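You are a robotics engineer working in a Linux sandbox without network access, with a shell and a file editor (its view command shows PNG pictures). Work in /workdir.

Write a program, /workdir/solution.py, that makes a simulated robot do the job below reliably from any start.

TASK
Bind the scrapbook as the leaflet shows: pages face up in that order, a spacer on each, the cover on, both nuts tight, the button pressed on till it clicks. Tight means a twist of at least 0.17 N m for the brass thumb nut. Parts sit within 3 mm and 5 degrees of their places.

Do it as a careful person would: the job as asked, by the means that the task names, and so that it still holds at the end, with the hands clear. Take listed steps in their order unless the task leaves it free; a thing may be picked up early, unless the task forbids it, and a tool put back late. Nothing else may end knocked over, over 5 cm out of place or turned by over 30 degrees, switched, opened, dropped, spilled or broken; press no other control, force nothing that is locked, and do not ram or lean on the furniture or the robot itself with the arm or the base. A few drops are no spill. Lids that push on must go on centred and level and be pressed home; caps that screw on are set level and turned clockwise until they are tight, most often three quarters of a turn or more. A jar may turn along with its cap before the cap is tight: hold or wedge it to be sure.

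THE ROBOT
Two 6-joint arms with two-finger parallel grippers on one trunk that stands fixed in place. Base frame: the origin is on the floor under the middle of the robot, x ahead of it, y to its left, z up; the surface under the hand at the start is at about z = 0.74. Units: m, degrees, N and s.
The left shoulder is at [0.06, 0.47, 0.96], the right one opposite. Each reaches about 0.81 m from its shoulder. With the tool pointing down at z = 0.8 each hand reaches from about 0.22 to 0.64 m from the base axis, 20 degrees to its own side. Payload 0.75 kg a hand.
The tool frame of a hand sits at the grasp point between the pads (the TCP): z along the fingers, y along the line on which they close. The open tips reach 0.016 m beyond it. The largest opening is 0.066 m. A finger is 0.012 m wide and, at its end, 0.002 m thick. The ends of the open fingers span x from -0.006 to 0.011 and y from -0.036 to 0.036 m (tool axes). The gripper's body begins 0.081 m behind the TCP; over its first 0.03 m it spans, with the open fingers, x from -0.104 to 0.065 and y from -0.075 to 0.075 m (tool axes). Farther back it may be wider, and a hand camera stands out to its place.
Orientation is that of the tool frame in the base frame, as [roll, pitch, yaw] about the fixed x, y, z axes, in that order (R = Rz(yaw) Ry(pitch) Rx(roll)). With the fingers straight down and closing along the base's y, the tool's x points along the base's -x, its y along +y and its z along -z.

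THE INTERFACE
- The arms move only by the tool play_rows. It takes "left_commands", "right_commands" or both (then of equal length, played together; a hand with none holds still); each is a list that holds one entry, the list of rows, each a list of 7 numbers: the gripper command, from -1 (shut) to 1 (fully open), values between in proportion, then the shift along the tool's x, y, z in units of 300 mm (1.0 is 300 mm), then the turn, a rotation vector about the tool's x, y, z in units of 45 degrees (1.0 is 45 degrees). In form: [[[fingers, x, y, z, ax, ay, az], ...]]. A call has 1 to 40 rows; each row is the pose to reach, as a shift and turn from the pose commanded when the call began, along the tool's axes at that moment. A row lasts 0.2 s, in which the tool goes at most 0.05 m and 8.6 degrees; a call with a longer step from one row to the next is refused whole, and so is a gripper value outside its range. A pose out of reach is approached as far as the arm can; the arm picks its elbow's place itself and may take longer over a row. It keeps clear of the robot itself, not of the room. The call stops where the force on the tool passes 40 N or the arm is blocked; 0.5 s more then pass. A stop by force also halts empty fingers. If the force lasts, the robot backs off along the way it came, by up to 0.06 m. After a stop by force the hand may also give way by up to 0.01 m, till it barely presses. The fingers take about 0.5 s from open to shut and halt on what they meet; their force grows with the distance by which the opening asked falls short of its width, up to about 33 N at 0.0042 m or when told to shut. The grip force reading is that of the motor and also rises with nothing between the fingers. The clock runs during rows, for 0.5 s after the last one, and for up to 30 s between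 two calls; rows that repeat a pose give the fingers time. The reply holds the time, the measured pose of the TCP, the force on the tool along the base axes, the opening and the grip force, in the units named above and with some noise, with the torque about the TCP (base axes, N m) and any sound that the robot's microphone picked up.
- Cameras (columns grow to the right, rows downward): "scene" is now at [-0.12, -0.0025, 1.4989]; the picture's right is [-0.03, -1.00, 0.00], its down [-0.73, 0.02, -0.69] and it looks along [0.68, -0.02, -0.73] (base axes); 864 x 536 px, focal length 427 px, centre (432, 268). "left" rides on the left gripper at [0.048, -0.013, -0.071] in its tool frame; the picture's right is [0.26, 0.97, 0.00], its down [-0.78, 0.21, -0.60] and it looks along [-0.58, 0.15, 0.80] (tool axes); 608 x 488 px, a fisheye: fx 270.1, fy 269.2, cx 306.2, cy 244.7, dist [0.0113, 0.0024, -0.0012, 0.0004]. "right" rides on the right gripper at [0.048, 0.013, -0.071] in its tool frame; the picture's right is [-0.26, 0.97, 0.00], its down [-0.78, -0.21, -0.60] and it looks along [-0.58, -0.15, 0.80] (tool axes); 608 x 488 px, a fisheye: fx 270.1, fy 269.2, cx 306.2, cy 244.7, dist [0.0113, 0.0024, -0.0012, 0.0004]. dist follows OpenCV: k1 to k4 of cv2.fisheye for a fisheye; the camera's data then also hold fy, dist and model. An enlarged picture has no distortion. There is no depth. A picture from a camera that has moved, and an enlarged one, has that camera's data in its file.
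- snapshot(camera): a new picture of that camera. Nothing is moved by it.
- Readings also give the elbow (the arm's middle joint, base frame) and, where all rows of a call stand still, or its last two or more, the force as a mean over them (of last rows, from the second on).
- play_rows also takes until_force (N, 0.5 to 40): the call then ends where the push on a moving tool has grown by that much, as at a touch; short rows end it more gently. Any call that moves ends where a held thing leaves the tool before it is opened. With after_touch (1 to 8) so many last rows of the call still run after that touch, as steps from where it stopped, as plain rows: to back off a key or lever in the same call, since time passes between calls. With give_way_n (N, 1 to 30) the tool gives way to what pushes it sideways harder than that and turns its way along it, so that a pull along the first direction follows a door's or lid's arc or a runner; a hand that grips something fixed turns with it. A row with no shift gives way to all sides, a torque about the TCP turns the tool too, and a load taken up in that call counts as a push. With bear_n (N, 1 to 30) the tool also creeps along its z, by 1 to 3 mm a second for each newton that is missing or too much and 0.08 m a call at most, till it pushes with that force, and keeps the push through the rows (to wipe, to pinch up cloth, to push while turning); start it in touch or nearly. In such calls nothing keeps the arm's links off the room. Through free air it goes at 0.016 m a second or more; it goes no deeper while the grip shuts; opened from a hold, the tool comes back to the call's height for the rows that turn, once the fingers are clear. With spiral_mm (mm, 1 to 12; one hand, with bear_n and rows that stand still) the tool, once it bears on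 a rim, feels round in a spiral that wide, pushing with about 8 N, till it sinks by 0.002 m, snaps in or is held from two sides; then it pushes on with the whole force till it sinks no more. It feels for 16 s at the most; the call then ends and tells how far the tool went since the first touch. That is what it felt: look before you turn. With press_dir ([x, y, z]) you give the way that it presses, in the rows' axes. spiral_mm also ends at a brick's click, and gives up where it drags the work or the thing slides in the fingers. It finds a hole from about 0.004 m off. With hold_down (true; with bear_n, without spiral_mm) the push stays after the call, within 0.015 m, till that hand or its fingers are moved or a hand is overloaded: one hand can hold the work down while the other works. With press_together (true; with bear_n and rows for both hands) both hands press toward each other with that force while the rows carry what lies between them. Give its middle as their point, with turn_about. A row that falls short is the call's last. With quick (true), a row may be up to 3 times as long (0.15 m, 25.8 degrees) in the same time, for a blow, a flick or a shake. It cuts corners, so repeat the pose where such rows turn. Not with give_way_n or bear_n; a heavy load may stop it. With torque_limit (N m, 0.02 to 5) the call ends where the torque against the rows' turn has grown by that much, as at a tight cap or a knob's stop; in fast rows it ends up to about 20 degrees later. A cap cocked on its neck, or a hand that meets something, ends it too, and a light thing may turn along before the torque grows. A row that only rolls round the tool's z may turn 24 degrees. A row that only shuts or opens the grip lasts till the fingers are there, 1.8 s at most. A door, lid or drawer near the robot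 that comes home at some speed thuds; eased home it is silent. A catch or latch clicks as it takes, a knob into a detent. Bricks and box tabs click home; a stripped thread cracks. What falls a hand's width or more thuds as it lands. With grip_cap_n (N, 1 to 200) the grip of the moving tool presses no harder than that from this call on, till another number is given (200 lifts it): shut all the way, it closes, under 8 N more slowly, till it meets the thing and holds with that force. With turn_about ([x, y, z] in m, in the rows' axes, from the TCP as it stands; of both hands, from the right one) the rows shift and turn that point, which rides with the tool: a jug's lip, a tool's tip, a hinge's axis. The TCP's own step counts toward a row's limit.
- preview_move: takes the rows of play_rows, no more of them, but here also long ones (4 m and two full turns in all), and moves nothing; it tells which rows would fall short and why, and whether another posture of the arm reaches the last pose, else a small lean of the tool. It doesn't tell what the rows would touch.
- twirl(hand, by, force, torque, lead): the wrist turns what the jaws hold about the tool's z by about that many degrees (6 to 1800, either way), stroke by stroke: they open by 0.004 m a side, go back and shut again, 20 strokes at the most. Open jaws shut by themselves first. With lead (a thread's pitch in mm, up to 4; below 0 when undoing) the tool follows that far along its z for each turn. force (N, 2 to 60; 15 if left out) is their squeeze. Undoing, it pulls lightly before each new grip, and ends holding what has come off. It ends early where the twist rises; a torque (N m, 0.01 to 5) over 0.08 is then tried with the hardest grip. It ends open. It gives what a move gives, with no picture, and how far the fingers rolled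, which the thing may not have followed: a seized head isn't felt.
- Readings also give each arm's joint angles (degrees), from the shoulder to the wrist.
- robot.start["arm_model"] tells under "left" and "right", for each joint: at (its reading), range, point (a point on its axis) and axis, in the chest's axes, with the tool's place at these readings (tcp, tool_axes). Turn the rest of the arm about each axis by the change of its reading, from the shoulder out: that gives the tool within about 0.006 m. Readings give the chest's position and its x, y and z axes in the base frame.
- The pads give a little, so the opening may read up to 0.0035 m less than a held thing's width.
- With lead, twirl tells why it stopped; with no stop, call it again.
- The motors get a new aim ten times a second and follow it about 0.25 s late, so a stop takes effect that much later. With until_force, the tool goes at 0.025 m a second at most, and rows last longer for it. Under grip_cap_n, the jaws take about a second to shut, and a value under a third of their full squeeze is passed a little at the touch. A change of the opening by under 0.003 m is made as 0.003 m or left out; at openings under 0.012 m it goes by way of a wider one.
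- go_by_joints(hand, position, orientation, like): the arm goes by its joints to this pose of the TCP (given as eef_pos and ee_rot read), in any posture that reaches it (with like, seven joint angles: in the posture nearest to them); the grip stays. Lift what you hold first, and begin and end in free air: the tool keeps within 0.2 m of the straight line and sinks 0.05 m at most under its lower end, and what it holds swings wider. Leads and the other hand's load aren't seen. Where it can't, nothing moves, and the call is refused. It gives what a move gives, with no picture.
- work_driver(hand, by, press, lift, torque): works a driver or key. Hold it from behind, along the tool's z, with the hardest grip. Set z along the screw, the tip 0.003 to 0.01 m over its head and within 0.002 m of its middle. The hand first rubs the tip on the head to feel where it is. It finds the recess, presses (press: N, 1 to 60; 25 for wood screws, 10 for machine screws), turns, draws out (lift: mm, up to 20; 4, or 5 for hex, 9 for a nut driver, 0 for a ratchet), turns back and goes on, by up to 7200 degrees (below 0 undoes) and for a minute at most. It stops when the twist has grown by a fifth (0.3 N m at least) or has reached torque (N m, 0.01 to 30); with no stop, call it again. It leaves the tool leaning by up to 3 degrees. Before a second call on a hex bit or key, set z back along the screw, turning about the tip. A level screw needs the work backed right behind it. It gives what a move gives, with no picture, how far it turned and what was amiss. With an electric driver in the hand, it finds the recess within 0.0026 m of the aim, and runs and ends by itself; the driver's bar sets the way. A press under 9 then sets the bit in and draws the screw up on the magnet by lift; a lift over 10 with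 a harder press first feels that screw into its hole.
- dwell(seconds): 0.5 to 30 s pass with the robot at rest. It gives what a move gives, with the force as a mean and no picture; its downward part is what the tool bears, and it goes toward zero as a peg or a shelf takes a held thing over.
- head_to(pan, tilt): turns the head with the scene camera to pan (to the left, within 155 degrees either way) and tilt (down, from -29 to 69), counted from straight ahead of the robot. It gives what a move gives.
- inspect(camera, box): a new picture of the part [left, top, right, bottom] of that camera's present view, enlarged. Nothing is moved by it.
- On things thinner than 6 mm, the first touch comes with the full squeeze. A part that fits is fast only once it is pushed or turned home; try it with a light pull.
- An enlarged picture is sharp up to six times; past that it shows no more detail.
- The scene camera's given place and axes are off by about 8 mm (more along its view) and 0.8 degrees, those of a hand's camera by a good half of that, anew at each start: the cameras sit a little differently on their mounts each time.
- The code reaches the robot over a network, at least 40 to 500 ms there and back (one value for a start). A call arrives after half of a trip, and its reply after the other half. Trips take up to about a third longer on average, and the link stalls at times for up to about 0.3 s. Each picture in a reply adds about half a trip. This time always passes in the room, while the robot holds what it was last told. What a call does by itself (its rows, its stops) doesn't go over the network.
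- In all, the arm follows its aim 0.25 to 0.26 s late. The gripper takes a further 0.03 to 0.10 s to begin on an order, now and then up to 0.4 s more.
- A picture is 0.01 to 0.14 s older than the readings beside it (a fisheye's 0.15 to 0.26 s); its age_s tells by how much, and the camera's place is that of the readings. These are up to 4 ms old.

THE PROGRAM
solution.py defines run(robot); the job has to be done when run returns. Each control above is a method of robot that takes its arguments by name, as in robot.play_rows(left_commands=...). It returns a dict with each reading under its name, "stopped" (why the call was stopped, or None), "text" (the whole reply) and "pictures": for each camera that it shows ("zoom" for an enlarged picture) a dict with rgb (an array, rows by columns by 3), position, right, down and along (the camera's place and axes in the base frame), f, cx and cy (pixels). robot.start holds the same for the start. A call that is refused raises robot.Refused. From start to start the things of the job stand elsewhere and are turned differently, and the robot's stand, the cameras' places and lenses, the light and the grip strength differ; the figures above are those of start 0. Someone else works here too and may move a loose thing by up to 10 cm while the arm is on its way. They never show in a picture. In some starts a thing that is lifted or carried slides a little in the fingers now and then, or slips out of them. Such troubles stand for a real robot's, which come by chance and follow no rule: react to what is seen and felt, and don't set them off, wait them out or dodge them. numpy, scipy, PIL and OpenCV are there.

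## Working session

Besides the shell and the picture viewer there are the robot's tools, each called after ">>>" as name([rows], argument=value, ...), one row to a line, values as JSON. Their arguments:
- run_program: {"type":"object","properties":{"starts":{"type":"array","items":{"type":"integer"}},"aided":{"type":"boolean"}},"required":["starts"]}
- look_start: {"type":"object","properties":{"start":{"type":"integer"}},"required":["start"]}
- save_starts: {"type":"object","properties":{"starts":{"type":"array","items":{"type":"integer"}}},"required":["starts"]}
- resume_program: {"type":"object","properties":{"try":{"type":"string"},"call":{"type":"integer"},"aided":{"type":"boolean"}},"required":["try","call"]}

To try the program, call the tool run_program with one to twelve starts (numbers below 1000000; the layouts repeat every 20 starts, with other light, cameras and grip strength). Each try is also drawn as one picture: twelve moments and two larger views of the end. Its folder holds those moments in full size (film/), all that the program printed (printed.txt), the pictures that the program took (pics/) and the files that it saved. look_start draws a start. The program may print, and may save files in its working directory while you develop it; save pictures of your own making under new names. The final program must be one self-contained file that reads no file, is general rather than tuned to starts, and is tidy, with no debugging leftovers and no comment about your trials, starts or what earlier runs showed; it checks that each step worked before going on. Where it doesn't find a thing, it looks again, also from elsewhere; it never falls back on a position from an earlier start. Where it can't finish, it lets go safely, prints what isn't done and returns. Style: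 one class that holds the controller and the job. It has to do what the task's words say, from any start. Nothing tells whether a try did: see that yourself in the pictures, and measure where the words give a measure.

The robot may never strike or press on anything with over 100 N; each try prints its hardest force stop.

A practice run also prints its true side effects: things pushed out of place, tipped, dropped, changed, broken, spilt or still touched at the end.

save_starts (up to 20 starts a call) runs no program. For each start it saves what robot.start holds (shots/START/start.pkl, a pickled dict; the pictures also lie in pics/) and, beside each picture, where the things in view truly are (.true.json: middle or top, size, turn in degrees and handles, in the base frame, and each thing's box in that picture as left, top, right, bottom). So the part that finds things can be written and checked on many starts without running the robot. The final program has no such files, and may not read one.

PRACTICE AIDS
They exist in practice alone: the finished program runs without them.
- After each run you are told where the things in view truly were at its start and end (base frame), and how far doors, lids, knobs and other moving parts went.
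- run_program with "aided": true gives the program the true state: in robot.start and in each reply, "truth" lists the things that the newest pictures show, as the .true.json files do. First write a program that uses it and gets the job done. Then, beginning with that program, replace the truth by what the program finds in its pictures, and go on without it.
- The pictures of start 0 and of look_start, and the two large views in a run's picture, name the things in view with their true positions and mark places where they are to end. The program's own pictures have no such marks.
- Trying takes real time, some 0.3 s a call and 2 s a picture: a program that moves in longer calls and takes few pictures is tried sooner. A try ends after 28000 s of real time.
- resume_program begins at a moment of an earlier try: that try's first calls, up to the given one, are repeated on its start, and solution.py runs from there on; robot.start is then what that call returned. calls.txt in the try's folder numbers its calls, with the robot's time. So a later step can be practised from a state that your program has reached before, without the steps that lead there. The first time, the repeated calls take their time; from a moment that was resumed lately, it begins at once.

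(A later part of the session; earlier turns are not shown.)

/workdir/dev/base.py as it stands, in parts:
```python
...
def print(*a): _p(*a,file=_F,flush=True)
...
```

>>> run_program(starts=[60,77,69,75,65,61], aided=true)

```text
start 60: the program ran to its end; ended at 877 s after 443 calls; force stops 2, the hardest at 40 N; side effects: none; picture: runs/034_start60/film.png
truly, at the start (base frame, m): green leaf page middle [0.51, 0.38, 0.763], turned -90.0 degrees; spacer strip middle [0.325, -0.013, 0.755], turned -91.0 degrees; red heart page middle [0.51, 0.21, 0.763], turned -90.0 degrees; spacer strip middle [0.36, -0.175, 0.755], turned -93.0 degrees; blue domino page middle [0.36, 0.38, 0.763], turned -90.0 degrees; spacer strip middle [0.272, -0.201, 0.75], turned 2.0 degrees; yellow house page middle [0.51, -0.15, 0.763], turned -90.0 degrees; spacer strip middle [0.36, -0.285, 0.755], turned -87.0 degrees; pink tile page middle [0.36, 0.21, 0.763], turned -90.0 degrees; spacer strip middle [0.34, -0.387, 0.755], turned 101.0 degrees; black front cover middle [0.51, -0.32, 0.763], turned -90.0 degrees; brass thumb nut middle [0.4, -0.036, 0.757], turned 88.0 degrees; brass thumb nut middle [0.393, 0.102, 0.757], turned 35.0 degrees; orange cover button middle [0.372, -0.079, 0.756], turned -96.0 degrees; glue book project board middle [0.435, 0.03, 0.749], turned -90.0 degrees; back cover with posts middle [0.495, 0.03, 0.788], turned -90.0 degrees
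truly, at the end (base frame, m): green leaf page middle [0.509, 0.02, 0.76], turned -89.0 degrees; spacer strip middle [0.342, -0.026, 0.755], turned -90.0 degrees; red heart page middle [0.519, 0.195, 0.763], turned -89.0 degrees; spacer strip middle [0.38, -0.184, 0.755], turned -92.0 degrees; blue domino page middle [0.373, 0.361, 0.763], turned -89.0 degrees; spacer strip middle [0.293, -0.197, 0.75], turned 14.0 degrees; yellow house page middle [0.525, -0.158, 0.763], turned -89.0 degrees; spacer strip middle [0.381, -0.293, 0.755], turned -86.0 degrees; pink tile page middle [0.376, 0.194, 0.763], turned -89.0 degrees; spacer strip middle [0.508, 0.08, 0.762], turned -89.0 degrees; black front cover middle [0.526, -0.325, 0.763], turned -89.0 degrees; brass thumb nut middle [0.416, -0.047, 0.757], turned 88.0 degrees; brass thumb nut middle [0.407, 0.088, 0.757], turned 35.0 degrees; orange cover button middle [0.39, -0.089, 0.756], turned -95.0 degrees
Not done: not fitted: 1 red page, 1 blue page, 1 yellow page, 1 pink page, 1 cover, 4 spacer, 2 nut, 1 button.

start 77: the program ran to its end; ended at 432 s after 226 calls; force stops 1, the hardest at 40 N; side effects: none; picture: runs/034_start77/film.png
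truly, at the start (base frame, m): green leaf page middle [0.56, 0.38, 0.763], turned -90.0 degrees; spacer strip middle [0.334, 0.018, 0.755], turned -32.0 degrees; red heart page middle [0.56, 0.21, 0.763], turned -90.0 degrees; spacer strip middle [0.41, -0.175, 0.755], turned -93.0 degrees; blue domino page middle [0.41, 0.38, 0.763], turned -90.0 degrees; spacer strip middle [0.386, -0.114, 0.755], turned 73.0 degrees; yellow house page middle [0.56, -0.15, 0.763], turned -90.0 degrees; spacer strip middle [0.41, -0.285, 0.755], turned -87.0 degrees; pink tile page middle [0.41, 0.21, 0.763], turned -90.0 degrees; spacer strip middle [0.431, -0.361, 0.755], turned 87.0 degrees; black front cover middle [0.56, -0.32, 0.763], turned -90.0 degrees; brass thumb nut middle [0.4, 0.09, 0.757], turned -90.0 degrees; brass thumb nut middle [0.448, -0.037, 0.757], turned 27.0 degrees; orange cover button middle [0.459, 0.055, 0.756], turned -69.0 degrees; glue book project board middle [0.485, 0.03, 0.749], turned -90.0 degrees; back cover with posts middle [0.545, 0.03, 0.788], turned -90.0 degrees
truly, at the end (base frame, m): green leaf page middle [0.531, 0.032, 0.76], turned -89.0 degrees; spacer strip middle [0.53, 0.092, 0.762], turned 91.0 degrees; red heart page middle [0.545, 0.212, 0.763], turned -90.0 degrees; spacer strip middle [0.401, -0.17, 0.755], turned -93.0 degrees; blue domino page middle [0.398, 0.379, 0.763], turned -90.0 degrees; spacer strip middle [0.376, -0.11, 0.755], turned 73.0 degrees; yellow house page middle [0.548, -0.145, 0.763], turned -90.0 degrees; spacer strip middle [0.401, -0.28, 0.755], turned -87.0 degrees; pink tile page middle [0.399, 0.211, 0.763], turned -90.0 degrees; spacer strip middle [0.422, -0.356, 0.755], turned 87.0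 degrees; black front cover middle [0.549, -0.314, 0.763], turned -90.0 degrees; brass thumb nut middle [0.386, 0.09, 0.757], turned -89.0 degrees; brass thumb nut middle [0.436, -0.034, 0.757], turned 27.0 degrees; orange cover button middle [0.446, 0.058, 0.756], turned -68.0 degrees
Not done: not fitted: 1 red page, 1 blue page, 1 yellow page, 1 pink page, 1 cover, 4 spacer, 2 nut, 1 button.

start 69: the program ran to its end; ended at 430 s after 216 calls; force stops 1, the hardest at 40 N; side effects: none; picture: runs/034_start69/film.png
truly, at the start (base frame, m): green leaf page middle [0.56, 0.28, 0.763], turned -90.0 degrees; spacer strip middle [0.368, -0.218, 0.755], turned 91.0 degrees; red heart page middle [0.56, 0.11, 0.763], turned -90.0 degrees; spacer strip middle [0.41, -0.275, 0.755], turned -93.0 degrees; blue domino page middle [0.41, 0.28, 0.763], turned -90.0 degrees; spacer strip middle [0.352, -0.332, 0.755], turned -88.0 degrees; yellow house page middle [0.56, -0.25, 0.763], turned -90.0 degrees; spacer strip middle [0.377, -0.422, 0.755], turned 4.0 degrees; pink tile page middle [0.41, 0.11, 0.763], turned -90.0 degrees; spacer strip middle [0.448, -0.452, 0.755], turned -48.0 degrees; black front cover middle [0.56, -0.42, 0.763], turned -90.0 degrees; brass thumb nut middle [0.434, -0.131, 0.757], turned -128.0 degrees; brass thumb nut middle [0.464, 0.01, 0.757], turned -4.0 degrees; orange cover button middle [0.446, -0.06, 0.756], turned 163.0 degrees; glue book project board middle [0.485, -0.07, 0.749], turned -90.0 degrees; back cover with posts middle [0.545, -0.07, 0.788], turned -90.0 degrees
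truly, at the end (base frame, m): green leaf page middle [0.531, -0.084, 0.76], turned -91.0 degrees; spacer strip middle [0.532, -0.024, 0.762], turned 89.0 degrees; red heart page middle [0.546, 0.096, 0.763], turned -90.0 degrees; spacer strip middle [0.397, -0.289, 0.755], turned -94.0 degrees; blue domino page middle [0.41, 0.268, 0.763], turned -92.0 degrees; spacer strip middle [0.339, -0.345, 0.755], turned -89.0 degrees; yellow house page middle [0.54, -0.263, 0.763], turned -91.0 degrees; spacer strip middle [0.363, -0.434, 0.755], turned 3.0 degrees; pink tile page middle [0.406, 0.1, 0.763], turned -92.0 degrees; spacer strip middle [0.432, -0.465, 0.755], turned -48.0 degrees; black front cover middle [0.537, -0.432, 0.763], turned -91.0 degrees; brass thumb nut middle [0.423, -0.145, 0.757], turned -128.0 degrees; brass thumb nut middle [0.453, -0.006, 0.757], turned -5.0 degrees; orange cover button middle [0.435, -0.076, 0.756], turned 162.0 degrees
Not done: not fitted: 1 red page, 1 blue page, 1 yellow page, 1 pink page, 1 cover, 4 spacer, 2 nut, 1 button.

start 75: the program ran to its end; ended at 462 s after 221 calls; force stops 0; side effects: none; picture: runs/034_start75/film.png
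truly, at the start (base frame, m): green leaf page middle [0.51, 0.38, 0.763], turned -90.0 degrees; spacer strip middle [0.305, -0.088, 0.755], turned 128.0 degrees; red heart page middle [0.51, 0.21, 0.763], turned -90.0 degrees; spacer strip middle [0.36, -0.175, 0.755], turned -93.0 degrees; blue domino page middle [0.36, 0.38, 0.763], turned -90.0 degrees; spacer strip middle [0.274, -0.322, 0.749], turned 179.0 degrees; yellow house page middle [0.51, -0.15, 0.763], turned -90.0 degrees; spacer strip middle [0.342, -0.255, 0.755], turned 12.0 degrees; pink tile page middle [0.36, 0.21, 0.763], turned -90.0 degrees; spacer strip middle [0.36, -0.34, 0.755], turned -92.0 degrees; black front cover middle [0.51, -0.32, 0.763], turned -90.0 degrees; brass thumb nut middle [0.373, 0.082, 0.757], turned -45.0 degrees; brass thumb nut middle [0.392, 0.033, 0.757], turned -7.0 degrees; orange cover button middle [0.384, -0.052, 0.756], turned 113.0 degrees; glue book project board middle [0.435, 0.03, 0.749], turned -90.0 degrees; back cover with posts middle [0.495, 0.03, 0.788], turned -90.0 degrees
truly, at the end (base frame, m): green leaf page middle [0.498, 0.022, 0.76], turned -89.0 degrees; spacer strip middle [0.312, -0.101, 0.755], turned 129.0 degrees; red heart page middle [0.51, 0.193, 0.763], turned -90.0 degrees; spacer strip middle [0.367, -0.185, 0.755], turned -92.0 degrees; blue domino page middle [0.364, 0.359, 0.763], turned -90.0 degrees; spacer strip middle [0.499, 0.082, 0.762], turned 91.0 degrees; yellow house page middle [0.513, -0.159, 0.763], turned -90.0 degrees; spacer strip middle [0.352, -0.264, 0.755], turned 12.0 degrees; pink tile page middle [0.366, 0.192, 0.763], turned -90.0 degrees; spacer strip middle [0.371, -0.348, 0.755], turned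 -91.0 degrees; black front cover middle [0.514, -0.325, 0.763], turned -90.0 degrees; brass thumb nut middle [0.379, 0.067, 0.757], turned -45.0 degrees; brass thumb nut middle [0.397, 0.018, 0.757], turned -6.0 degrees; orange cover button middle [0.391, -0.066, 0.756], turned 113.0 degrees
Not done: not fitted: 1 red page, 1 blue page, 1 yellow page, 1 pink page, 1 cover, 4 spacer, 2 nut, 1 button.

start 65: the program ran to its end; ended at 582 s after 267 calls; force stops 1, the hardest at 40 N; side effects: none; picture: runs/034_start65/film.png
truly, at the start (base frame, m): green leaf page middle [0.51, 0.38, 0.763], turned -90.0 degrees; spacer strip middle [0.275, 0.108, 0.749], turned 0.0 degrees; red heart page middle [0.51, 0.21, 0.763], turned -90.0 degrees; spacer strip middle [0.26, -0.068, 0.744], turned -2.0 degrees; blue domino page middle [0.36, 0.38, 0.763], turned -90.0 degrees; spacer strip middle [0.355, -0.081, 0.755], turned 30.0 degrees; yellow house page middle [0.51, -0.15, 0.763], turned -90.0 degrees; spacer strip middle [0.34, -0.39, 0.755], turned 107.0 degrees; pink tile page middle [0.36, 0.21, 0.763], turned -90.0 degrees; spacer strip middle [0.34, -0.28, 0.755], turned -94.0 degrees; black front cover middle [0.51, -0.32, 0.763], turned -90.0 degrees; brass thumb nut middle [0.389, 0.024, 0.757], turned 95.0 degrees; brass thumb nut middle [0.347, 0.058, 0.757], turned 11.0 degrees; orange cover button middle [0.397, 0.088, 0.756], turned -83.0 degrees; glue book project board middle [0.435, 0.03, 0.749], turned -90.0 degrees; back cover with posts middle [0.495, 0.03, 0.788], turned -90.0 degrees
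truly, at the end (base frame, m): green leaf page middle [0.498, 0.008, 0.76], turned -90.0 degrees; spacer strip middle [0.328, 0.084, 0.755], turned 91.0 degrees; red heart page middle [0.509, 0.184, 0.763], turned -90.0 degrees; spacer strip middle [0.497, 0.068, 0.762], turned 90.0 degrees; blue domino page middle [0.363, 0.352, 0.763], turned -90.0 degrees; spacer strip middle [0.36, -0.103, 0.755], turned 30.0 degrees; yellow house page middle [0.511, -0.17, 0.763], turned -90.0 degrees; spacer strip middle [0.338, -0.026, 0.755], turned 61.0 degrees; pink tile page middle [0.363, 0.183, 0.763], turned -90.0 degrees; spacer strip middle [0.349, -0.299, 0.755], turned -93.0 degrees; black front cover middle [0.512, -0.338, 0.763], turned -90.0 degrees; brass thumb nut middle [0.393, 0.0, 0.757], turned 96.0 degrees; brass thumb nut middle [0.351, 0.034, 0.757], turned 12.0 degrees; orange cover button middle [0.4, 0.064, 0.756], turned -83.0 degrees
Not done: not fitted: 1 red page, 1 blue page, 1 yellow page, 1 pink page, 1 cover, 4 spacer, 2 nut, 1 button.

start 61: the program ran to its end; ended at 464 s after 261 calls; force stops 1, the hardest at 40 N; side effects: none; picture: runs/034_start61/film.png
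truly, at the start (base frame, m): green leaf page middle [0.56, 0.33, 0.763], turned -90.0 degrees; spacer strip middle [0.344, -0.074, 0.755], turned 72.0 degrees; red heart page middle [0.56, 0.16, 0.763], turned -90.0 degrees; spacer strip middle [0.41, -0.225, 0.755], turned -93.0 degrees; blue domino page middle [0.41, 0.33, 0.763], turned -90.0 degrees; spacer strip middle [0.41, -0.28, 0.755], turned -90.0 degrees; yellow house page middle [0.56, -0.2, 0.763], turned -90.0 degrees; spacer strip middle [0.41, -0.335, 0.755], turned -87.0 degrees; pink tile page middle [0.41, 0.16, 0.763], turned -90.0 degrees; spacer strip middle [0.385, -0.448, 0.755], turned 30.0 degrees; black front cover middle [0.56, -0.37, 0.763], turned -90.0 degrees; brass thumb nut middle [0.394, 0.013, 0.757], turned -23.0 degrees; brass thumb nut middle [0.452, 0.003, 0.757], turned 107.0 degrees; orange cover button middle [0.454, -0.121, 0.756], turned 175.0 degrees; glue book project board middle [0.485, -0.02, 0.749], turned -90.0 degrees; back cover with posts middle [0.545, -0.02, 0.788], turned -90.0 degrees
truly, at the end (base frame, m): green leaf page middle [0.542, 0.318, 0.763], turned -92.0 degrees; spacer strip middle [0.531, 0.03, 0.759], turned 89.0 degrees; red heart page middle [0.545, 0.147, 0.763], turned -91.0 degrees; spacer strip middle [0.396, -0.23, 0.755], turned -94.0 degrees; blue domino page middle [0.404, 0.318, 0.763], turned -91.0 degrees; spacer strip middle [0.396, -0.284, 0.755], turned -91.0 degrees; yellow house page middle [0.543, -0.207, 0.763], turned -91.0 degrees; spacer strip middle [0.396, -0.338, 0.755], turned -87.0 degrees; pink tile page middle [0.401, 0.15, 0.763], turned -91.0 degrees; spacer strip middle [0.361, -0.048, 0.755], turned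 59.0 degrees; black front cover middle [0.542, -0.375, 0.763], turned -91.0 degrees; brass thumb nut middle [0.381, 0.005, 0.757], turned -24.0 degrees; brass thumb nut middle [0.438, -0.007, 0.757], turned 106.0 degrees; orange cover button middle [0.44, -0.128, 0.756], turned 174.0 degrees
Not done: not fitted: 1 red page, 1 blue page, 1 yellow page, 1 pink page, 1 cover, 4 spacer, 2 nut, 1 button.
```

```bash
cd /workdir; for s in 60 77 69 75 65 61; do echo == $s; grep -E "wall" runs/034_start$s/out.txt | sed -n '1p;$p' | tr '\n' ' '; echo; grep -E "STOP|EXC|LOST|missed|HEARD|room|leaflet|calib|survey|hop" runs/034_start$s/out.txt | cut -c1-150; done
```

```text
== 60
wall 21:49:33 wall 22:15:30 
5 survey t 4 [429.7  19.3] -0.4 gr1 re1 bl1 ye1 pi1 co1 sp5 nu2 bu1 
6   leaflet ['grbyp', 'grbyp', 'grbyp', 'grbyp', 'grbyp']
6   room [ 44. 238.] ('green', 'red', 'blue', 'yellow', 'pink')
calib left 0.43 46 [ 1.   0.  -0.6 -3.   0.3  0.1] [ -4.  -10.4   0.4] [-3.1  0.8 -4. ]
calib right 0.54 46 [-0.5 -0.1 -0.3  0.5 -1.3  3.9] [-14.7  -9.   -0.5] [-0.1 -4.1  6.6]
44   hop spacer right [ 332.2 -398.   755. ] [309.  -89.9 755. ]
  STOP 82 play_rows stopped in row 4 (left hand): the force on the tool passed its limit at 40 N (the readings are from after the stop); the commanded
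88 survey t 180 [448.2  20.3] -0.1 gr1 re1 bl1 ye1 pi1 co1 sp5 nu2 bu1 
106 survey t 213 [448.2  20.3] -0.1 gr1 re1 bl1 ye1 pi1 co1 sp5 nu2 bu1 
  STOP 122 play_rows stopped in row 3 (left hand): the force on the tool passed its limit at 40 N (the readings are from after the stop); the commande
128 survey t 260 [469.   21.4] -0.3 gr1 re1 bl1 ye1 pi1 co1 sp5 nu2 bu1 
147 survey t 296 [469.   21.4] -0.3 gr1 re1 bl1 ye1 pi1 co1 sp5 nu2 bu1 
164 survey t 327 [469.   21.4] -0.3 gr1 re1 bl1 ye1 pi1 co1 sp5 nu2 bu1 
186 survey t 376 [483.4  21.9] -0.2 gr1 re1 bl1 ye1 pi1 co1 sp5 nu2 bu1 
205 survey t 417 [487.4  22. ] -0.2 gr1 re1 bl1 ye1 pi1 co1 sp5 nu2 bu1 
223 survey t 450 [487.4  22. ] -0.2 gr1 re1 bl1 ye1 pi1 co1 sp5 nu2 bu1 
242 survey t 494 [498.4  22.7] -0.1 gr1 re1 bl1 ye1 pi1 co1 sp5 nu2 bu1 
260 survey t 534 [502.   22.9] -0.1 gr1 re1 bl1 ye1 pi1 co1 sp5 nu2 bu1 
278 survey t 574 [502.7  22.7] -0.2 gr1 re1 bl1 ye1 pi1 co1 sp5 nu2 bu1 
298 survey t 612 [502.7  22.7] -0.2 gr1 re1 bl1 ye1 pi1 co1 sp5 nu2 bu1 
321 survey t 663 [445.2  18.2] 0.2 gr1 re1 bl1 ye1 pi1 co1 sp5 nu2 bu1 
339 survey t 698 [444.6 149.8] 0.3 gr1 re1 bl1 ye1 pi1 co1 sp5 nu2 bu1 
443 survey t 876 [444.7   7.1] 0.6 gr0 re1 bl1 ye1 pi1 co1 sp4 nu2 bu1 
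== 77
wall 21:49:31 wall 22:02:49 
6 survey t 4 [491.6  39.1] 0.7 gr1 re1 bl1 ye1 pi1 co1 sp5 nu2 bu1 
7   leaflet ['grbyp', 'grbyp', 'grbyp', 'grbyp', 'grbyp']
7   room [ 44. 238.] ('green', 'red', 'blue', 'yellow', 'pink')
calib left 0.46 44 [-1.   0.2 -0.3  1.5 -1.4 -0.8] [-5.3  4.5  0.2] [-1.9 -1.3  3.1]
calib right 0.64 51 [ 0.7  0.6  0.4 -0.9 -1.  -1.4] [11.4  5.   2.8] [-4.4 -0.3 -7.8]
45   hop spacer left [342.1  25.3 751.9] [371.6  37.6 755. ]
94 survey t 194 [452.9  36.4] 1.0 gr1 re1 bl1 ye1 pi1 co1 sp5 nu2 bu1 
112 survey t 229 [452.7 156.4] 1.3 gr1 re1 bl1 ye1 pi1 co1 sp5 nu2 bu1 
203 survey t 381 [454.9  38. ] 1.6 gr0 re1 bl1 ye1 pi1 co1 sp4 nu2 bu1 
  STOP 217 play_rows stopped in row 6 (right hand): the force on the tool passed its limit at 40 N (the readings are from after the stop); the command
226 survey t 431 [478.8  39.3] 1.4 gr0 re1 bl1 ye1 pi1 co1 sp4 nu2 bu1 
== 69
wall 21:49:37 wall 22:04:24 
6 survey t 5 [489.7 -68.2] -0.3 gr1 re1 bl1 ye1 pi1 co1 sp5 nu2 bu1 
7   leaflet ['grbyp', 'grbyp', 'grbyp', 'grbyp', 'grbyp']
7   room [ 44. 240.] ('green', 'red', 'blue', 'yellow', 'pink')
calib left 0.53 41 [ 0.4 -0.1 -0.4 -0.5 -2.2  0.6] [-2.9  4.3  0.9] [-4.8 -0.1 -1.3]
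calib right 0.55 52 [-0.4  0.3 -0.   0.6  2.3  0.8] [10.7  2.3 -0.8] [3.4 1.2 1.6]
67 survey t 146 [451.5 -62.9] -0.7 gr1 re1 bl1 ye1 pi1 co1 sp5 nu2 bu1 
89 survey t 191 [453.4 156.3] -1.2 gr1 re1 bl1 ye1 pi1 co1 sp5 nu2 bu1 
192 survey t 376 [449.9 -79.2] -1.1 gr0 re1 bl1 ye1 pi1 co1 sp4 nu2 bu1 
  STOP 206 play_rows stopped in row 13 (left hand): the force on the tool passed its limit at 40 N (the readings are from after the stop); the command
216 survey t 428 [477.1 -82.4] -1.3 gr0 re1 bl1 ye1 pi1 co1 sp4 nu2 bu1 
== 75
wall 21:50:06 wall 22:03:22 
6 survey t 5 [436.8  29.8] 0.0 gr1 re1 bl1 ye1 pi1 co1 sp5 nu2 bu1 
7   leaflet ['grbyp', 'grbyp', 'grbyp', 'grbyp', 'grbyp']
7   room [ 42. 238.] ('green', 'red', 'blue', 'yellow', 'pink')
calib left 0.48 41 [-0.3 -0.2  0.5  0.5  0.5 -2.8] [ 5.5 -1.4  0.9] [ 2.1  3.5 -5. ]
calib right 0.62 46 [-0.3  0.3 -0.7  0.9  0.5 -2.8] [-0.1 -1.7 -0.1] [  3.9   2.8 -12.3]
67 survey t 153 [454.1  30.8] 0.2 gr1 re1 bl1 ye1 pi1 co1 sp5 nu2 bu1 
67   hop spacer right [ 276.7 -322.4  744. ] [344.2  -9.6 755. ]
106 survey t 237 [454.8 154.1] 0.4 gr1 re1 bl1 ye1 pi1 co1 sp5 nu2 bu1 
201 survey t 412 [455.7  21.2] 0.4 gr0 re1 bl1 ye1 pi1 co1 sp4 nu2 bu1 
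221 survey t 460 [440.6  20.3] 0.5 gr0 re1 bl1 ye1 pi1 co1 sp4 nu2 bu1 
== 65
wall 21:49:37 wall 22:06:12 
6 survey t 5 [434.8  33.6] -0.0 gr1 re1 bl1 ye1 pi1 co1 sp5 nu2 bu1 
7   leaflet ['grbyp', 'grbyp', 'grbyp', 'grbyp', 'grbyp']
7   room [ 16. 238.] ('green', 'red', 'blue', 'yellow', 'pink')
calib left 0.38 40 [ 0.7  0.2  0.1 -2.8 -0.3 -0.6] [-0.6  1.7  2.9] [  2.4   2.5 -10.3]
calib right 0.72 41 [-0.5  0.   0.   2.   1.7 -0.2] [5.5 1.3 0.3] [ 1.2 -1.  -2.6]
45   hop spacer right [ 339.6 -387.2  755. ] [334.8   3.7 755. ]
66   hop spacer left [259.4 -63.8 744. ] [434.9 273.6 755. ]
  STOP 104 play_rows stopped in row 7 (right hand): the force on the tool passed its limit at 40 N (the readings are from after the stop); the command
113 survey t 259 [450.9  34.8] -0.3 gr1 re1 bl1 ye1 pi1 co1 sp5 nu2 bu1 
113   hop spacer left [275.8 112.2 744. ] [341.3 115.4 755. ]
153 survey t 355 [436.6  33.7] 0.0 gr1 re1 bl1 ye1 pi1 co1 sp5 nu2 bu1 
172 survey t 396 [438.3 151.3] 0.5 gr1 re1 bl1 ye1 pi1 co1 sp5 nu2 bu1 
267 survey t 580 [438.    9.8] 0.6 gr0 re1 bl1 ye1 pi1 co1 sp4 nu2 bu1 
== 61
wall 21:50:03 wall 22:03:56 
6 survey t 4 [483.5 -16. ] 0.2 gr1 re1 bl1 ye1 pi1 co1 sp5 nu2 bu1 
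7   leaflet ['grbyp', 'grbyp', 'grbyp', 'grbyp', 'grbyp']
7   room [ 44. 238.] ('green', 'red', 'blue', 'yellow', 'pink')
calib left 0.38 42 [-0.6  0.  -0.   1.6 -0.2  2.3] [-4.   3.6  0.2] [-2.9 -0.6  9.2]
calib right 0.54 51 [-0.2 -0.2 -0.7  1.2 -0.2 -0.4] [-4.   1.7 -0.6] [ 0.4 -1.7  7.1]
45   hop spacer right [ 385.2 -445.4  755. ] [373.6 -36.4 755. ]
66   hop spacer left [342.9 -70.4 755. ] [373.2  63.6 755. ]
111 survey t 209 [445.4 -14.9] 0.1 gr1 re1 bl1 ye1 pi1 co1 sp5 nu2 bu1 
130 survey t 242 [443.3 150.5] -0.4 gr1 re1 bl1 ye1 pi1 co1 sp5 nu2 bu1 
  STOP 152 play_rows stopped in row 5 (left hand): the held thing left the tool; the commanded pose is now the measured one
153   LOST green [504.6 143.  888.8]
218 survey t 378 [443.3 -25.6] -0.2 gr0 re1 bl1 ye1 pi1 co1 sp4 nu2 bu1 
  STOP 231 play_rows stopped in row 4 (left hand): the force on the tool passed its limit at 40 N (the readings are from after the stop); the commande
240 survey t 422 [468.3 -27.1] -0.3 gr0 re1 bl1 ye1 pi1 co1 sp4 nu2 bu1 
261 survey t 463 [469.1 -27.3] -0.4 gr0 re1 bl1 ye1 pi1 co1 sp4 nu2 bu1 
```

```bash
cd /workdir; awk '$1>=140 && $1<=175 || /STOP 15/' runs/034_start61/out.txt | cut -c1-190 | head -40; cat > dev/tru.py <<'E'
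import json,sys
run,name=sys.argv[1:3];lo,hi=(map(int,sys.argv[3:5]) if len(sys.argv)>3 else (0,10**6));last=None
for l in open(run+'/truth.txt'):
    n,t,T=json.loads(l)
    if lo<=n<=hi:
        s=' | '.join('%s %s y%s t%s'%(x['name'][:6],[round(c*1e3) for c in x['centre']],round(x['yaw']),x['tilt']) for x in T if any(k in x['name'] for k in name.split(',')))
        if s!=last: print(n,round(t),s)
        last=s
E
python3 dev/tru.py runs/034_start61 green 130 175; sed -n 140,156p runs/034_start61/calls.txt | cut -c1-120
```

```text
140   posts  sh 0.98 n 236 at [503.7 149.7 754. ] d [ 0.4 -0.4  0. ] [ 0.  -0.   0.1]
140   choose green [0.8 0.  inf]
145   sight green sh 0.98 n 131 at [523.7 490.7 761.5] d [-0.5  0.4 -0. ] [ 0.1  0.  -0.1]
149   lowered l miss [0.3 0.4 0.3] [ 0.  -0.1  0. ]  F [ 0. -1.  3.] gap 65.6 D 427
  STOP 152 play_rows stopped in row 5 (left hand): the held thing left the tool; the commanded pose is now the measured one
152   behind of: [170.0, -180.0] chest position: [-0.0, 0.0, 0.9602] chest axes: [[1.0, 0.0, 0.0], [0.0, 1.0, 0.0], [0.0, 0.0, 1.0]] head pan, tilt: [0.0, 48.1] stopped in row 5 (left hand):
153   LOST green [504.6 143.  888.8]
155   sight green sh 0.83 n 126 at [503.5 149.8 754.1] d [ 0.1  0.1 -3.9] [-0.4  0.4  0.1]
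157   sight green sh 0.88 n 149 at [503.  150.5 756.1] d [-0.4  0.8 -1.9] [0.2 1.3 0.1]
159   sight green sh 0.83 n 126 at [503.4 150.  754.1] d [ 0.1  0.3 -4. ] [-0.3  0.4  0.1]
161   sight green sh 0.89 n 151 at [503.5 149.8 756. ] d [ 0.2  0.1 -2.1] [0.3 1.1 0.1]
161   choose spacer [inf inf 0.1 4.8 4.  0.2 inf inf 0.2 0.6 0.5 inf 0.2 0.  inf]
166   sight spacer sh 0.98 n 142 at [336.2 224.8 755.4] d [-0.2 -0.4  0.4] [1.6 0.1 0.2]
170   lowered l miss [ 0.8 -0.6  0. ] [-0.1  0.1 -0.1]  F [-0.  0.  2.] gap 27.8 D 377
174   held spacer sh 0.99 n 76 at [498.1 207.2 872.5] d [0.2 0.2 1.3] [1.9 0.2 0.8]
130 242 green  [527, 485, 763] y-91 t0
151 275 green  [519, 485, 777] y-91 t1
152 277 green  [522, 488, 763] y-93 t0
140 258.0 s snapshot
141 260.7 s play_rows
142 262.9 s play_rows
143 265.3 s play_rows
144 266.1 s play_rows
145 266.2 s snapshot
146 267.9 s play_rows
147 269.5 s play_rows
148 270.9 s play_rows
149 271.8 s play_rows
150 273.4 s play_rows
151 274.6 s play_rows
152 276.6 s play_rows
153 280.2 s play_rows
154 282.0 s play_rows
155 282.1 s snapshot
156 284.0 s play_rows
```

```bash
cd /workdir; awk '$1>=72 && $1<=165' runs/034_start60/out.txt | cut -c1-170 | grep -v choose | head -60; ls runs/034_start60 | grep -E "d(09|10|13|14)"
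```

```text
80   draw l miss [24.2 -4.3  2.8] [-0.5 -1.7 -2.4] [ 10.8 -25.2   0.5] F [-21.  13.  14.] gap 0.0 D 389
80   draw r miss [19.3  3.9  3.7] [ 0.8 -1.8  1.6] [ 5.8 25.8  0.1] F [-20. -16.  12.] gap 0.0 D 399
81   draw l miss [ 8.3 -5.2  3.2] [-0.8 -2.4 -3.2] [ 14.8 -28.9   0.9] F [-27.  13.  17.] gap 0.0 D 407
81   draw r miss [1.5 3.6 4.3] [ 0.8 -2.3  2.3] [ 7.1 28.7  0.7] F [-23. -16.  13.] gap 0.0 D 418
82   behind [-0.0002, -0.0001, 1.0]] head pan, tilt: [-0.1, 48.0] stops so far: 1, the hardest at 40 N stopped in row 4 (left hand): the force on the tool passed its limi
82   draw l miss [-0.1 -5.3  2.5] [-0.9 -2.3 -2.8] [0. 0. 0.] F [4. 1. 3.] gap 0.0 D 415
82   draw r miss [-0.5  2.9  4. ] [ 0.9 -2.2  2.1] [0. 0. 0.] F [2. 1. 4.] gap 0.0 D 420
88 survey t 180 [448.2  20.3] -0.1 gr1 re1 bl1 ye1 pi1 co1 sp5 nu2 bu1 
93   sight spacer sh 1.00 n 138 at [ 266.5 -210.6  750.9] d [ 3.   0.1 -2.2] [-0.1 -9.2 -0.4]
96   sight spacer sh 1.00 n 137 at [ 267.2 -210.4  749.2] d [ 0.7  0.1 -1.8] [ 0.  -1.7  0.1]
100   lowered r miss [ 0.3 -0.1 -0.2] [ 0.2 -1.6  0.4]  F [2. 1. 4.] gap 35.9 D 330
106 survey t 213 [448.2  20.3] -0.1 gr1 re1 bl1 ye1 pi1 co1 sp5 nu2 bu1 
120   draw l miss [20.9 -4.6  2.8] [-0.3 -1.2 -2.1] [ 13.3 -29.6  -1. ] F [-20.  11.  14.] gap 0.8 D 407
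120   draw r miss [16.1  3.9  3.4] [ 0.7 -1.3  1.4] [ 3.6 28.4  0. ] F [-19. -14.  10.] gap 0.0 D 421
121   draw l miss [ 5.6 -5.2  2.9] [-0.5 -2.3 -2.8] [ 17.8 -32.6  -1. ] F [-26.  11.  20.] gap 0.0 D 426
121   draw r miss [-1.3  3.1  3.7] [ 0.7 -1.3  1.4] [ 2.3 31.3  0.4] F [-17. -12.   9.] gap 0.0 D 438
122   behind [-0.0002, -0.0001, 1.0]] head pan, tilt: [-0.1, 48.0] stops so far: 2, the hardest at 40 N stopped in row 3 (left hand): the force on the tool passed its lim
122   draw l miss [ 4.3 -5.3  2.6] [-0.4 -3.2 -3. ] [0. 0. 0.] F [3. 1. 5.] gap 0.0 D 430
122   draw r miss [-1.7  2.8  3.8] [ 0.7 -1.3  1.6] [0. 0. 0.] F [-1. -0.  0.] gap 0.0 D 438
128 survey t 260 [469.   21.4] -0.3 gr1 re1 bl1 ye1 pi1 co1 sp5 nu2 bu1 
133   sight spacer sh 1.00 n 137 at [ 279.  -210.   750.7] d [ 3.   0.2 -2.3] [-0.4 -9.4 -0.3]
137   sight spacer sh 1.00 n 137 at [ 279.5 -209.9  749.3] d [ 0.5  0.1 -1.4] [ 0.  -1.8  0.1]
141   lowered r miss [-0.4 -0.1  0.2] [ 0.2 -1.6 -0. ]  F [0. 0. 3.] gap 35.9 D 337
147 survey t 296 [469.   21.4] -0.3 gr1 re1 bl1 ye1 pi1 co1 sp5 nu2 bu1 
151   sight spacer sh 1.00 n 137 at [ 291.9 -209.3  751.1] d [ 3.3  0.1 -2.1] [-0.1 -9.3 -0.4]
154   sight spacer sh 1.00 n 121 at [ 292.4 -209.3  749.4] d [ 0.5  0.1 -1.6] [ 0.2 -1.5  0.1]
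158   lowered r miss [0.6 1.1 0.9] [ 0.6 -1.6  0.1]  F [-0. -1.  3.] gap 35.9 D 345
164 survey t 327 [469.   21.4] -0.3 gr1 re1 bl1 ye1 pi1 co1 sp5 nu2 bu1 
d093_sightspacer.jpg
d096_sightspacer.jpg
d106_survey.jpg
d133_sightspacer.jpg
d137_sightspacer.jpg
d147_survey.jpg
```

```bash
cd /workdir; for s in 77 69 75 61; do echo == $s; grep -E " draw | push |survey" runs/034_start$s/out.txt | cut -c1-125 | sed 's/gap 0.. //; s/gr[01].*//' ; done | awk 'BEGIN{p=0} /push/{p++; if(p%4) next} {print}' | head -120
```

```text
== 77
6 survey t 4 [491.6  39.1] 0.7 
85   draw l miss [-33.4  -3.3   1.4] [-1.   0.7 -3. ] [ -9.  -23.6   0.4] F [15. 10. -3.] D 416
85   draw r miss [-37.2   4.1   0.5] [0.4 0.9 2.8] [-13.7  24.3  -2.2] F [14. -9. -0.] D 415
86   draw l miss [-15.7  -2.2   0.8] [-1.1  0.8 -3.3] [-11.2 -26.6  -0.2] F [14. 12. -2.] D 397
86   draw r miss [-19.1   5.2   0.2] [0.4 1.1 3.5] [-15.5  29.   -2.4] F [ 13. -12.   1.] D 395
87   draw l miss [ 0.3 -1.1  0.9] [-1.2  0.8 -3.4] [-10.9 -26.8  -0.2] F [10. 13.  1.] D 381
87   draw r miss [-0.9  6.2  0.1] [0.4 1.3 3.6] [-16.4  28.9  -2.4] F [ 14. -12.   0.] D 376
94 survey t 194 [452.9  36.4] 1.0 
104   push r miss [-3.2 60.4  1.1] [ 0.5 -0.2  1.2] [-6.3 35.6  1. ] F [ -8. -17.   7.] D 402
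112 survey t 229 [452.7 156.4] 1.3 
193   push l miss [   1.2 -121.2    1.8] [-0.4  0.2 -2.1] [ -0.9 -16.9   2.6] F [ 7. 12.  0.] D 412
197   push l miss [  0.4 -45.8   0.5] [-0.3  0.1 -1.3] [ -1.8 -40.5   3.2] F [ 6. 17. -3.] D 393
203 survey t 381 [454.9  38. ] 1.6 
216   draw l miss [27.4 -4.3  3. ] [-0.4 -1.7 -1.7] [  8.1 -25.9   1.6] F [-18.  12.   9.] D 403
216   draw r miss [27.1  3.4  2.8] [ 0.7 -2.3  1.7] [ 9.4 23.7  0. ] F [-24. -14.  18.] D 415
217   draw l miss [16.  -4.6  3.5] [-0.4 -1.5 -2.1] [0. 0. 0.] F [4. 0. 0.] D 413
217   draw r miss [18.1  3.2  2.5] [ 0.7 -2.6  2.1] [0. 0. 0.] F [2. 0. 0.] D 425
218   draw l miss [ 9.2 -5.7  3.7] [-1.  -2.5 -4.1] [  9.  -28.9   0.1] F [-16.   9.   6.] D 423
218   draw r miss [8.7 3.1 2.9] [ 1.7 -4.3  3.4] [ 8.4 27.5  0.3] F [-20. -13.  12.] gap 1.6 D 440
219   draw l miss [ 1.3 -6.   3.8] [-1.  -2.8 -3.7] [ 10.2 -28.1   0.2] F [-20.  11.  10.] D 432
219   draw r miss [-0.1  2.4  3.1] [ 1.8 -4.2  3.4] [ 8.3 27.   0.4] F [-20. -11.  10.] gap 1.6 D 449
226 survey t 431 [478.8  39.3] 1.4 
== 69
6 survey t 5 [489.7 -68.2] -0.3 
58   draw l miss [-39.2  -5.2   2.2] [-0.3  0.7 -3.1] [-14.  -26.7  -0.3] F [15.  8. -0.] D 430
58   draw r miss [-32.3   2.1   1.6] [0.8 0.7 2.7] [-9.4 23.3 -1.5] F [ 15. -12.  -1.] D 405
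59   draw l miss [-22.3  -7.5   1.8] [-0.4  0.7 -3.9] [-17.  -30.9  -0.6] F [14. 11. -1.] D 413
59   draw r miss [-11.8  -0.4   1.5] [1.  0.7 2.7] [-8.9 25.8 -1.7] F [ 13. -14.  -2.] D 385
60   draw l miss [-2.  -9.8  1.3] [-0.4  0.8 -4.2] [-16.6 -30.9  -1. ] F [15. 12. -1.] D 392
60   draw r miss [ 0.5 -2.3  1.5] [0.9 0.7 2.8] [-8.3 26.6 -1.7] F [  8. -15.   1.] D 372
67 survey t 146 [451.5 -62.9] -0.7 
76   push r miss [ -0.7 185.3   1.2] [0.3 0.2 1.3] [-7.4 37.  -0.7] F [  7. -18.   0.] D 375
80   push r miss [ 1.5 86.2  0.1] [ 0.1 -0.6 -0.3] [-7.3 37.7 -0.5] F [ -5. -17.   3.] D 381
84   push r miss [ 1.  -1.9  1.1] [-0.1 -0.1 -0.2] [-15.8  39.1   1.2] F [ -5. -18.   5.] D 404
89 survey t 191 [453.4 156.3] -1.2 
180   push l miss [   1.5 -160.2    1.7] [-0.1 -0.6 -0.2] [  2.2 -23.3   5.6] F [ 7. 12. -2.] D 415
184   push l miss [  0.8 -75.6   0.3] [-0.1 -0.1 -1. ] [ -2.6 -38.2   5.5] F [ 4. 17. -2.] D 405
192 survey t 376 [449.9 -79.2] -1.1 
206   draw l miss [35.3 -3.3  3.2] [-0.7 -2.2 -1.7] [0. 0. 0.] F [ 6. -1.  1.] D 423
206   draw r miss [37.8  3.8  2.4] [ 0.3 -0.9  2.3] [0. 0. 0.] F [ 5. -2. -0.] D 382
207   draw l miss [25.6 -3.4  3.6] [-2.1 -4.5 -3.2] [  9.7 -28.1   0.1] F [-23.  16.  15.] gap 1.0 D 441
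207   draw r miss [28.9  4.1  2.3] [ 1.1 -1.7  4.8] [10.9 29.3 -0.1] F [-16. -10.   6.] D 392
208   draw l miss [ 3.9 -1.5  3.5] [-2.1 -4.2 -2.9] [  8.  -26.1  -0. ] F [-21.  14.  13.] gap 1.6 D 461
208   draw r miss [10.   6.   2.4] [ 1.2 -1.8  4.8] [11.9 31.   0. ] F [-16. -10.   8.] D 411
209   draw l miss [-1.7 -0.8  3.6] [-2.1 -3.9 -2.9] [  6.3 -27.1   0.1] F [-17.  12.   9.] gap 1.6 D 466
209   draw r miss [0.6 6.4 2.6] [ 1.2 -2.1  4.7] [12.4 29.6  0.2] F [-16.  -9.   5.] D 421
216 survey t 428 [477.1 -82.4] -1.3 
== 75
6 survey t 5 [436.8  29.8] 0.0 
59   draw l miss [20.7 -3.5  3. ] [-0.9 -1.7 -1.7] [  8.4 -23.6   0.7] F [-19.  13.  11.] D 387
59   draw r miss [19.9  3.7  3.6] [ 0.9 -1.9  1.4] [ 7.6 22.9  1.1] F [-22. -14.  13.] D 395
60   draw l miss [ 3.2 -4.5  3.1] [-1.  -2.4 -2.8] [ 10.8 -28.4   0.8] F [-21.  12.  14.] D 406
60   draw r miss [2.6 3.1 4. ] [ 1.1 -2.5  1.9] [ 9.9 26.2  1.5] F [-24. -14.  15.] D 414
67 survey t 153 [454.1  30.8] 0.2 
95   push r miss [  1.5 122.5   1.4] [ 0.6 -0.7  1.6] [-1.3 16.2 -2.2] F [-10. -10.  10.] D 397
99   push r miss [ 1.  52.5  1.1] [ 0.1 -0.   0.7] [-15.6  45.3  -0.5] F [ -6. -19.   4.] D 407
106 survey t 237 [454.8 154.1] 0.4 
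190   push l miss [   4.5 -118.7    1.8] [-0.9  0.4 -2.4] [  3.6 -32.    2.7] F [ 7. 15. -6.] D 405
194   push l miss [  0.3 -14.    0.6] [ 0.3 -0.3  0.7] [ -2.3 -27.    3.5] F [ 8. 13. -2.] D 390
201 survey t 412 [455.7  21.2] 0.4 
213   draw l miss [-11.6  -3.1   2. ] [-0.7  1.3 -2.9] [-11.3 -23.5  -1.4] F [12. 13.  0.] D 373
213   draw r miss [-13.1   3.9   0.8] [0.9 1.  3.2] [-15.1  22.8  -2. ] F [ 15. -11.  -1.] D 389
214   draw l miss [-0.2 -2.3  1.7] [-0.8  1.3 -3.3] [-11.5 -27.4  -1.7] F [12. 16.  0.] D 361
214   draw r miss [-1.6  4.7  0.7] [1. 1. 4.] [-16.6  27.8  -2.1] F [ 16. -12.  -0.] D 377
221 survey t 460 [440.6  20.3] 0.5 
== 61
6 survey t 4 [483.5 -16. ] 0.2 
102   draw l miss [-36.4  -3.9   2.8] [-0.7  0.7 -3.1] [-12.4 -24.   -1.1] F [16. 10. -2.] D 413
102   draw r miss [-35.2   3.2   0.9] [0.6 1.  3. ] [-13.3  24.3  -3.9] F [ 14. -10.   0.] D 414
103   draw l miss [-18.3  -4.5   2.6] [-0.7  0.9 -3.8] [-14.2 -28.3  -1.3] F [14. 12. -1.] D 394
103   draw r miss [-16.3   2.9   0.9] [0.8 0.9 3.7] [-14.3  28.6  -3.9] F [ 15. -13.  -0.] D 395
104   draw l miss [ 0.5 -4.8  2. ] [-0.8  0.9 -4. ] [-13.7 -28.1  -2. ] F [15. 13. -1.] D 375
104   draw r miss [-0.4  2.2  0.9] [0.7 1.  3.8] [-14.5  28.4  -3.9] F [ 12. -15.   2.] D 379
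111 survey t 209 [445.4 -14.9] 0.1 
118   push r miss [ -3.2 168.1   0.7] [0.9 0.2 3.4] [-8.8 41.9 -3.2] F [ -1. -18.   5.] D 390
122   push r miss [-0.  67.8  0.9] [ 0.2 -0.6  0.5] [-10.4  41.   -1.8] F [ -6. -17.   3.] D 401
130 survey t 242 [443.3 150.5] -0.4 
205   push l miss [  -0.2 -170.2    2.3] [-0.5  0.1 -2.2] [ -2.9 -20.2  -1.5] F [ 7. 10.  1.] D 416
209   push l miss [  1.5 -80.4   1.8] [-0.2 -0.4  0.1] [ -3.7 -28.8   1.1] F [ 7. 12. -1.] D 395
213   push l miss [ 3.2 -0.9  0.9] [ 0.  -0.4 -0.1] [ -8.1 -43.1   2.1] F [ 1. 16. -1.] D 389
218 survey t 378 [443.3 -25.6] -0.2 
230   draw l miss [33.3 -3.9  4. ] [-1.5 -2.5 -1.2] [  7.3 -26.7  -0.5] F [-24.  14.  16.] D 405
230   draw r miss [29.3  3.4  1.7] [ 0.3 -1.2  1.9] [ 5.2 24.3 -2.1] F [-16. -10.  10.] D 401
231   draw l miss [32.3 -3.7  3.6] [-1.6 -3.4 -2.2] [0. 0. 0.] F [ 0. -0.  1.] D 409
231   draw r miss [26.9  3.6  2.4] [ 0.4 -1.6  2.1] [0. 0. 0.] F [ 4. -1. -0.] D 405
232   draw l miss [20.9 -3.4  4.1] [-2.8 -5.3 -3.6] [  8.  -30.8   0.4] F [-23.  15.  14.] gap 1.0 D 428
232   draw r miss [14.5  4.8  2.9] [ 1.1 -2.4  4.3] [ 7.4 30.   0.5] F [-15. -12.   5.] D 419
233   draw l miss [ 3.  -2.7  4.2] [-2.8 -5.6 -3.4] [ 10.  -30.5   0.5] F [-25.  14.  16.] gap 1.3 D 447
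233   draw r miss [-0.8  5.6  2.7] [ 1.2 -2.3  4.2] [ 6.5 29.6  0.3] F [-14. -10.   6.] D 434
240 survey t 422 [468.3 -27.1] -0.3 
253   draw l miss [ 8.4 -3.7  3.3] [-0.6 -2.  -0.7] [  6.6 -25.8  -0.1] F [-20.  13.  12.] gap 2.6 D 429
253   draw r miss [2.4 3.3 1.2] [ 0.4 -0.1  2.6] [ 0.9 27.  -2.7] F [ -7. -10.   3.] D 423
254   draw l miss [ 0.6 -3.5  3.7] [-0.8 -2.3 -1.1] [  7.2 -30.5   0.3] F [-22.  14.  13.] gap 1.9 D 438
254   draw r miss [0.4 3.7 1.2] [ 0.6 -0.3  2.8] [ 1.3 31.9 -2.7] F [ -7. -10.   3.] D 425
261 survey t 463 [469.1 -27.3] -0.4 
```

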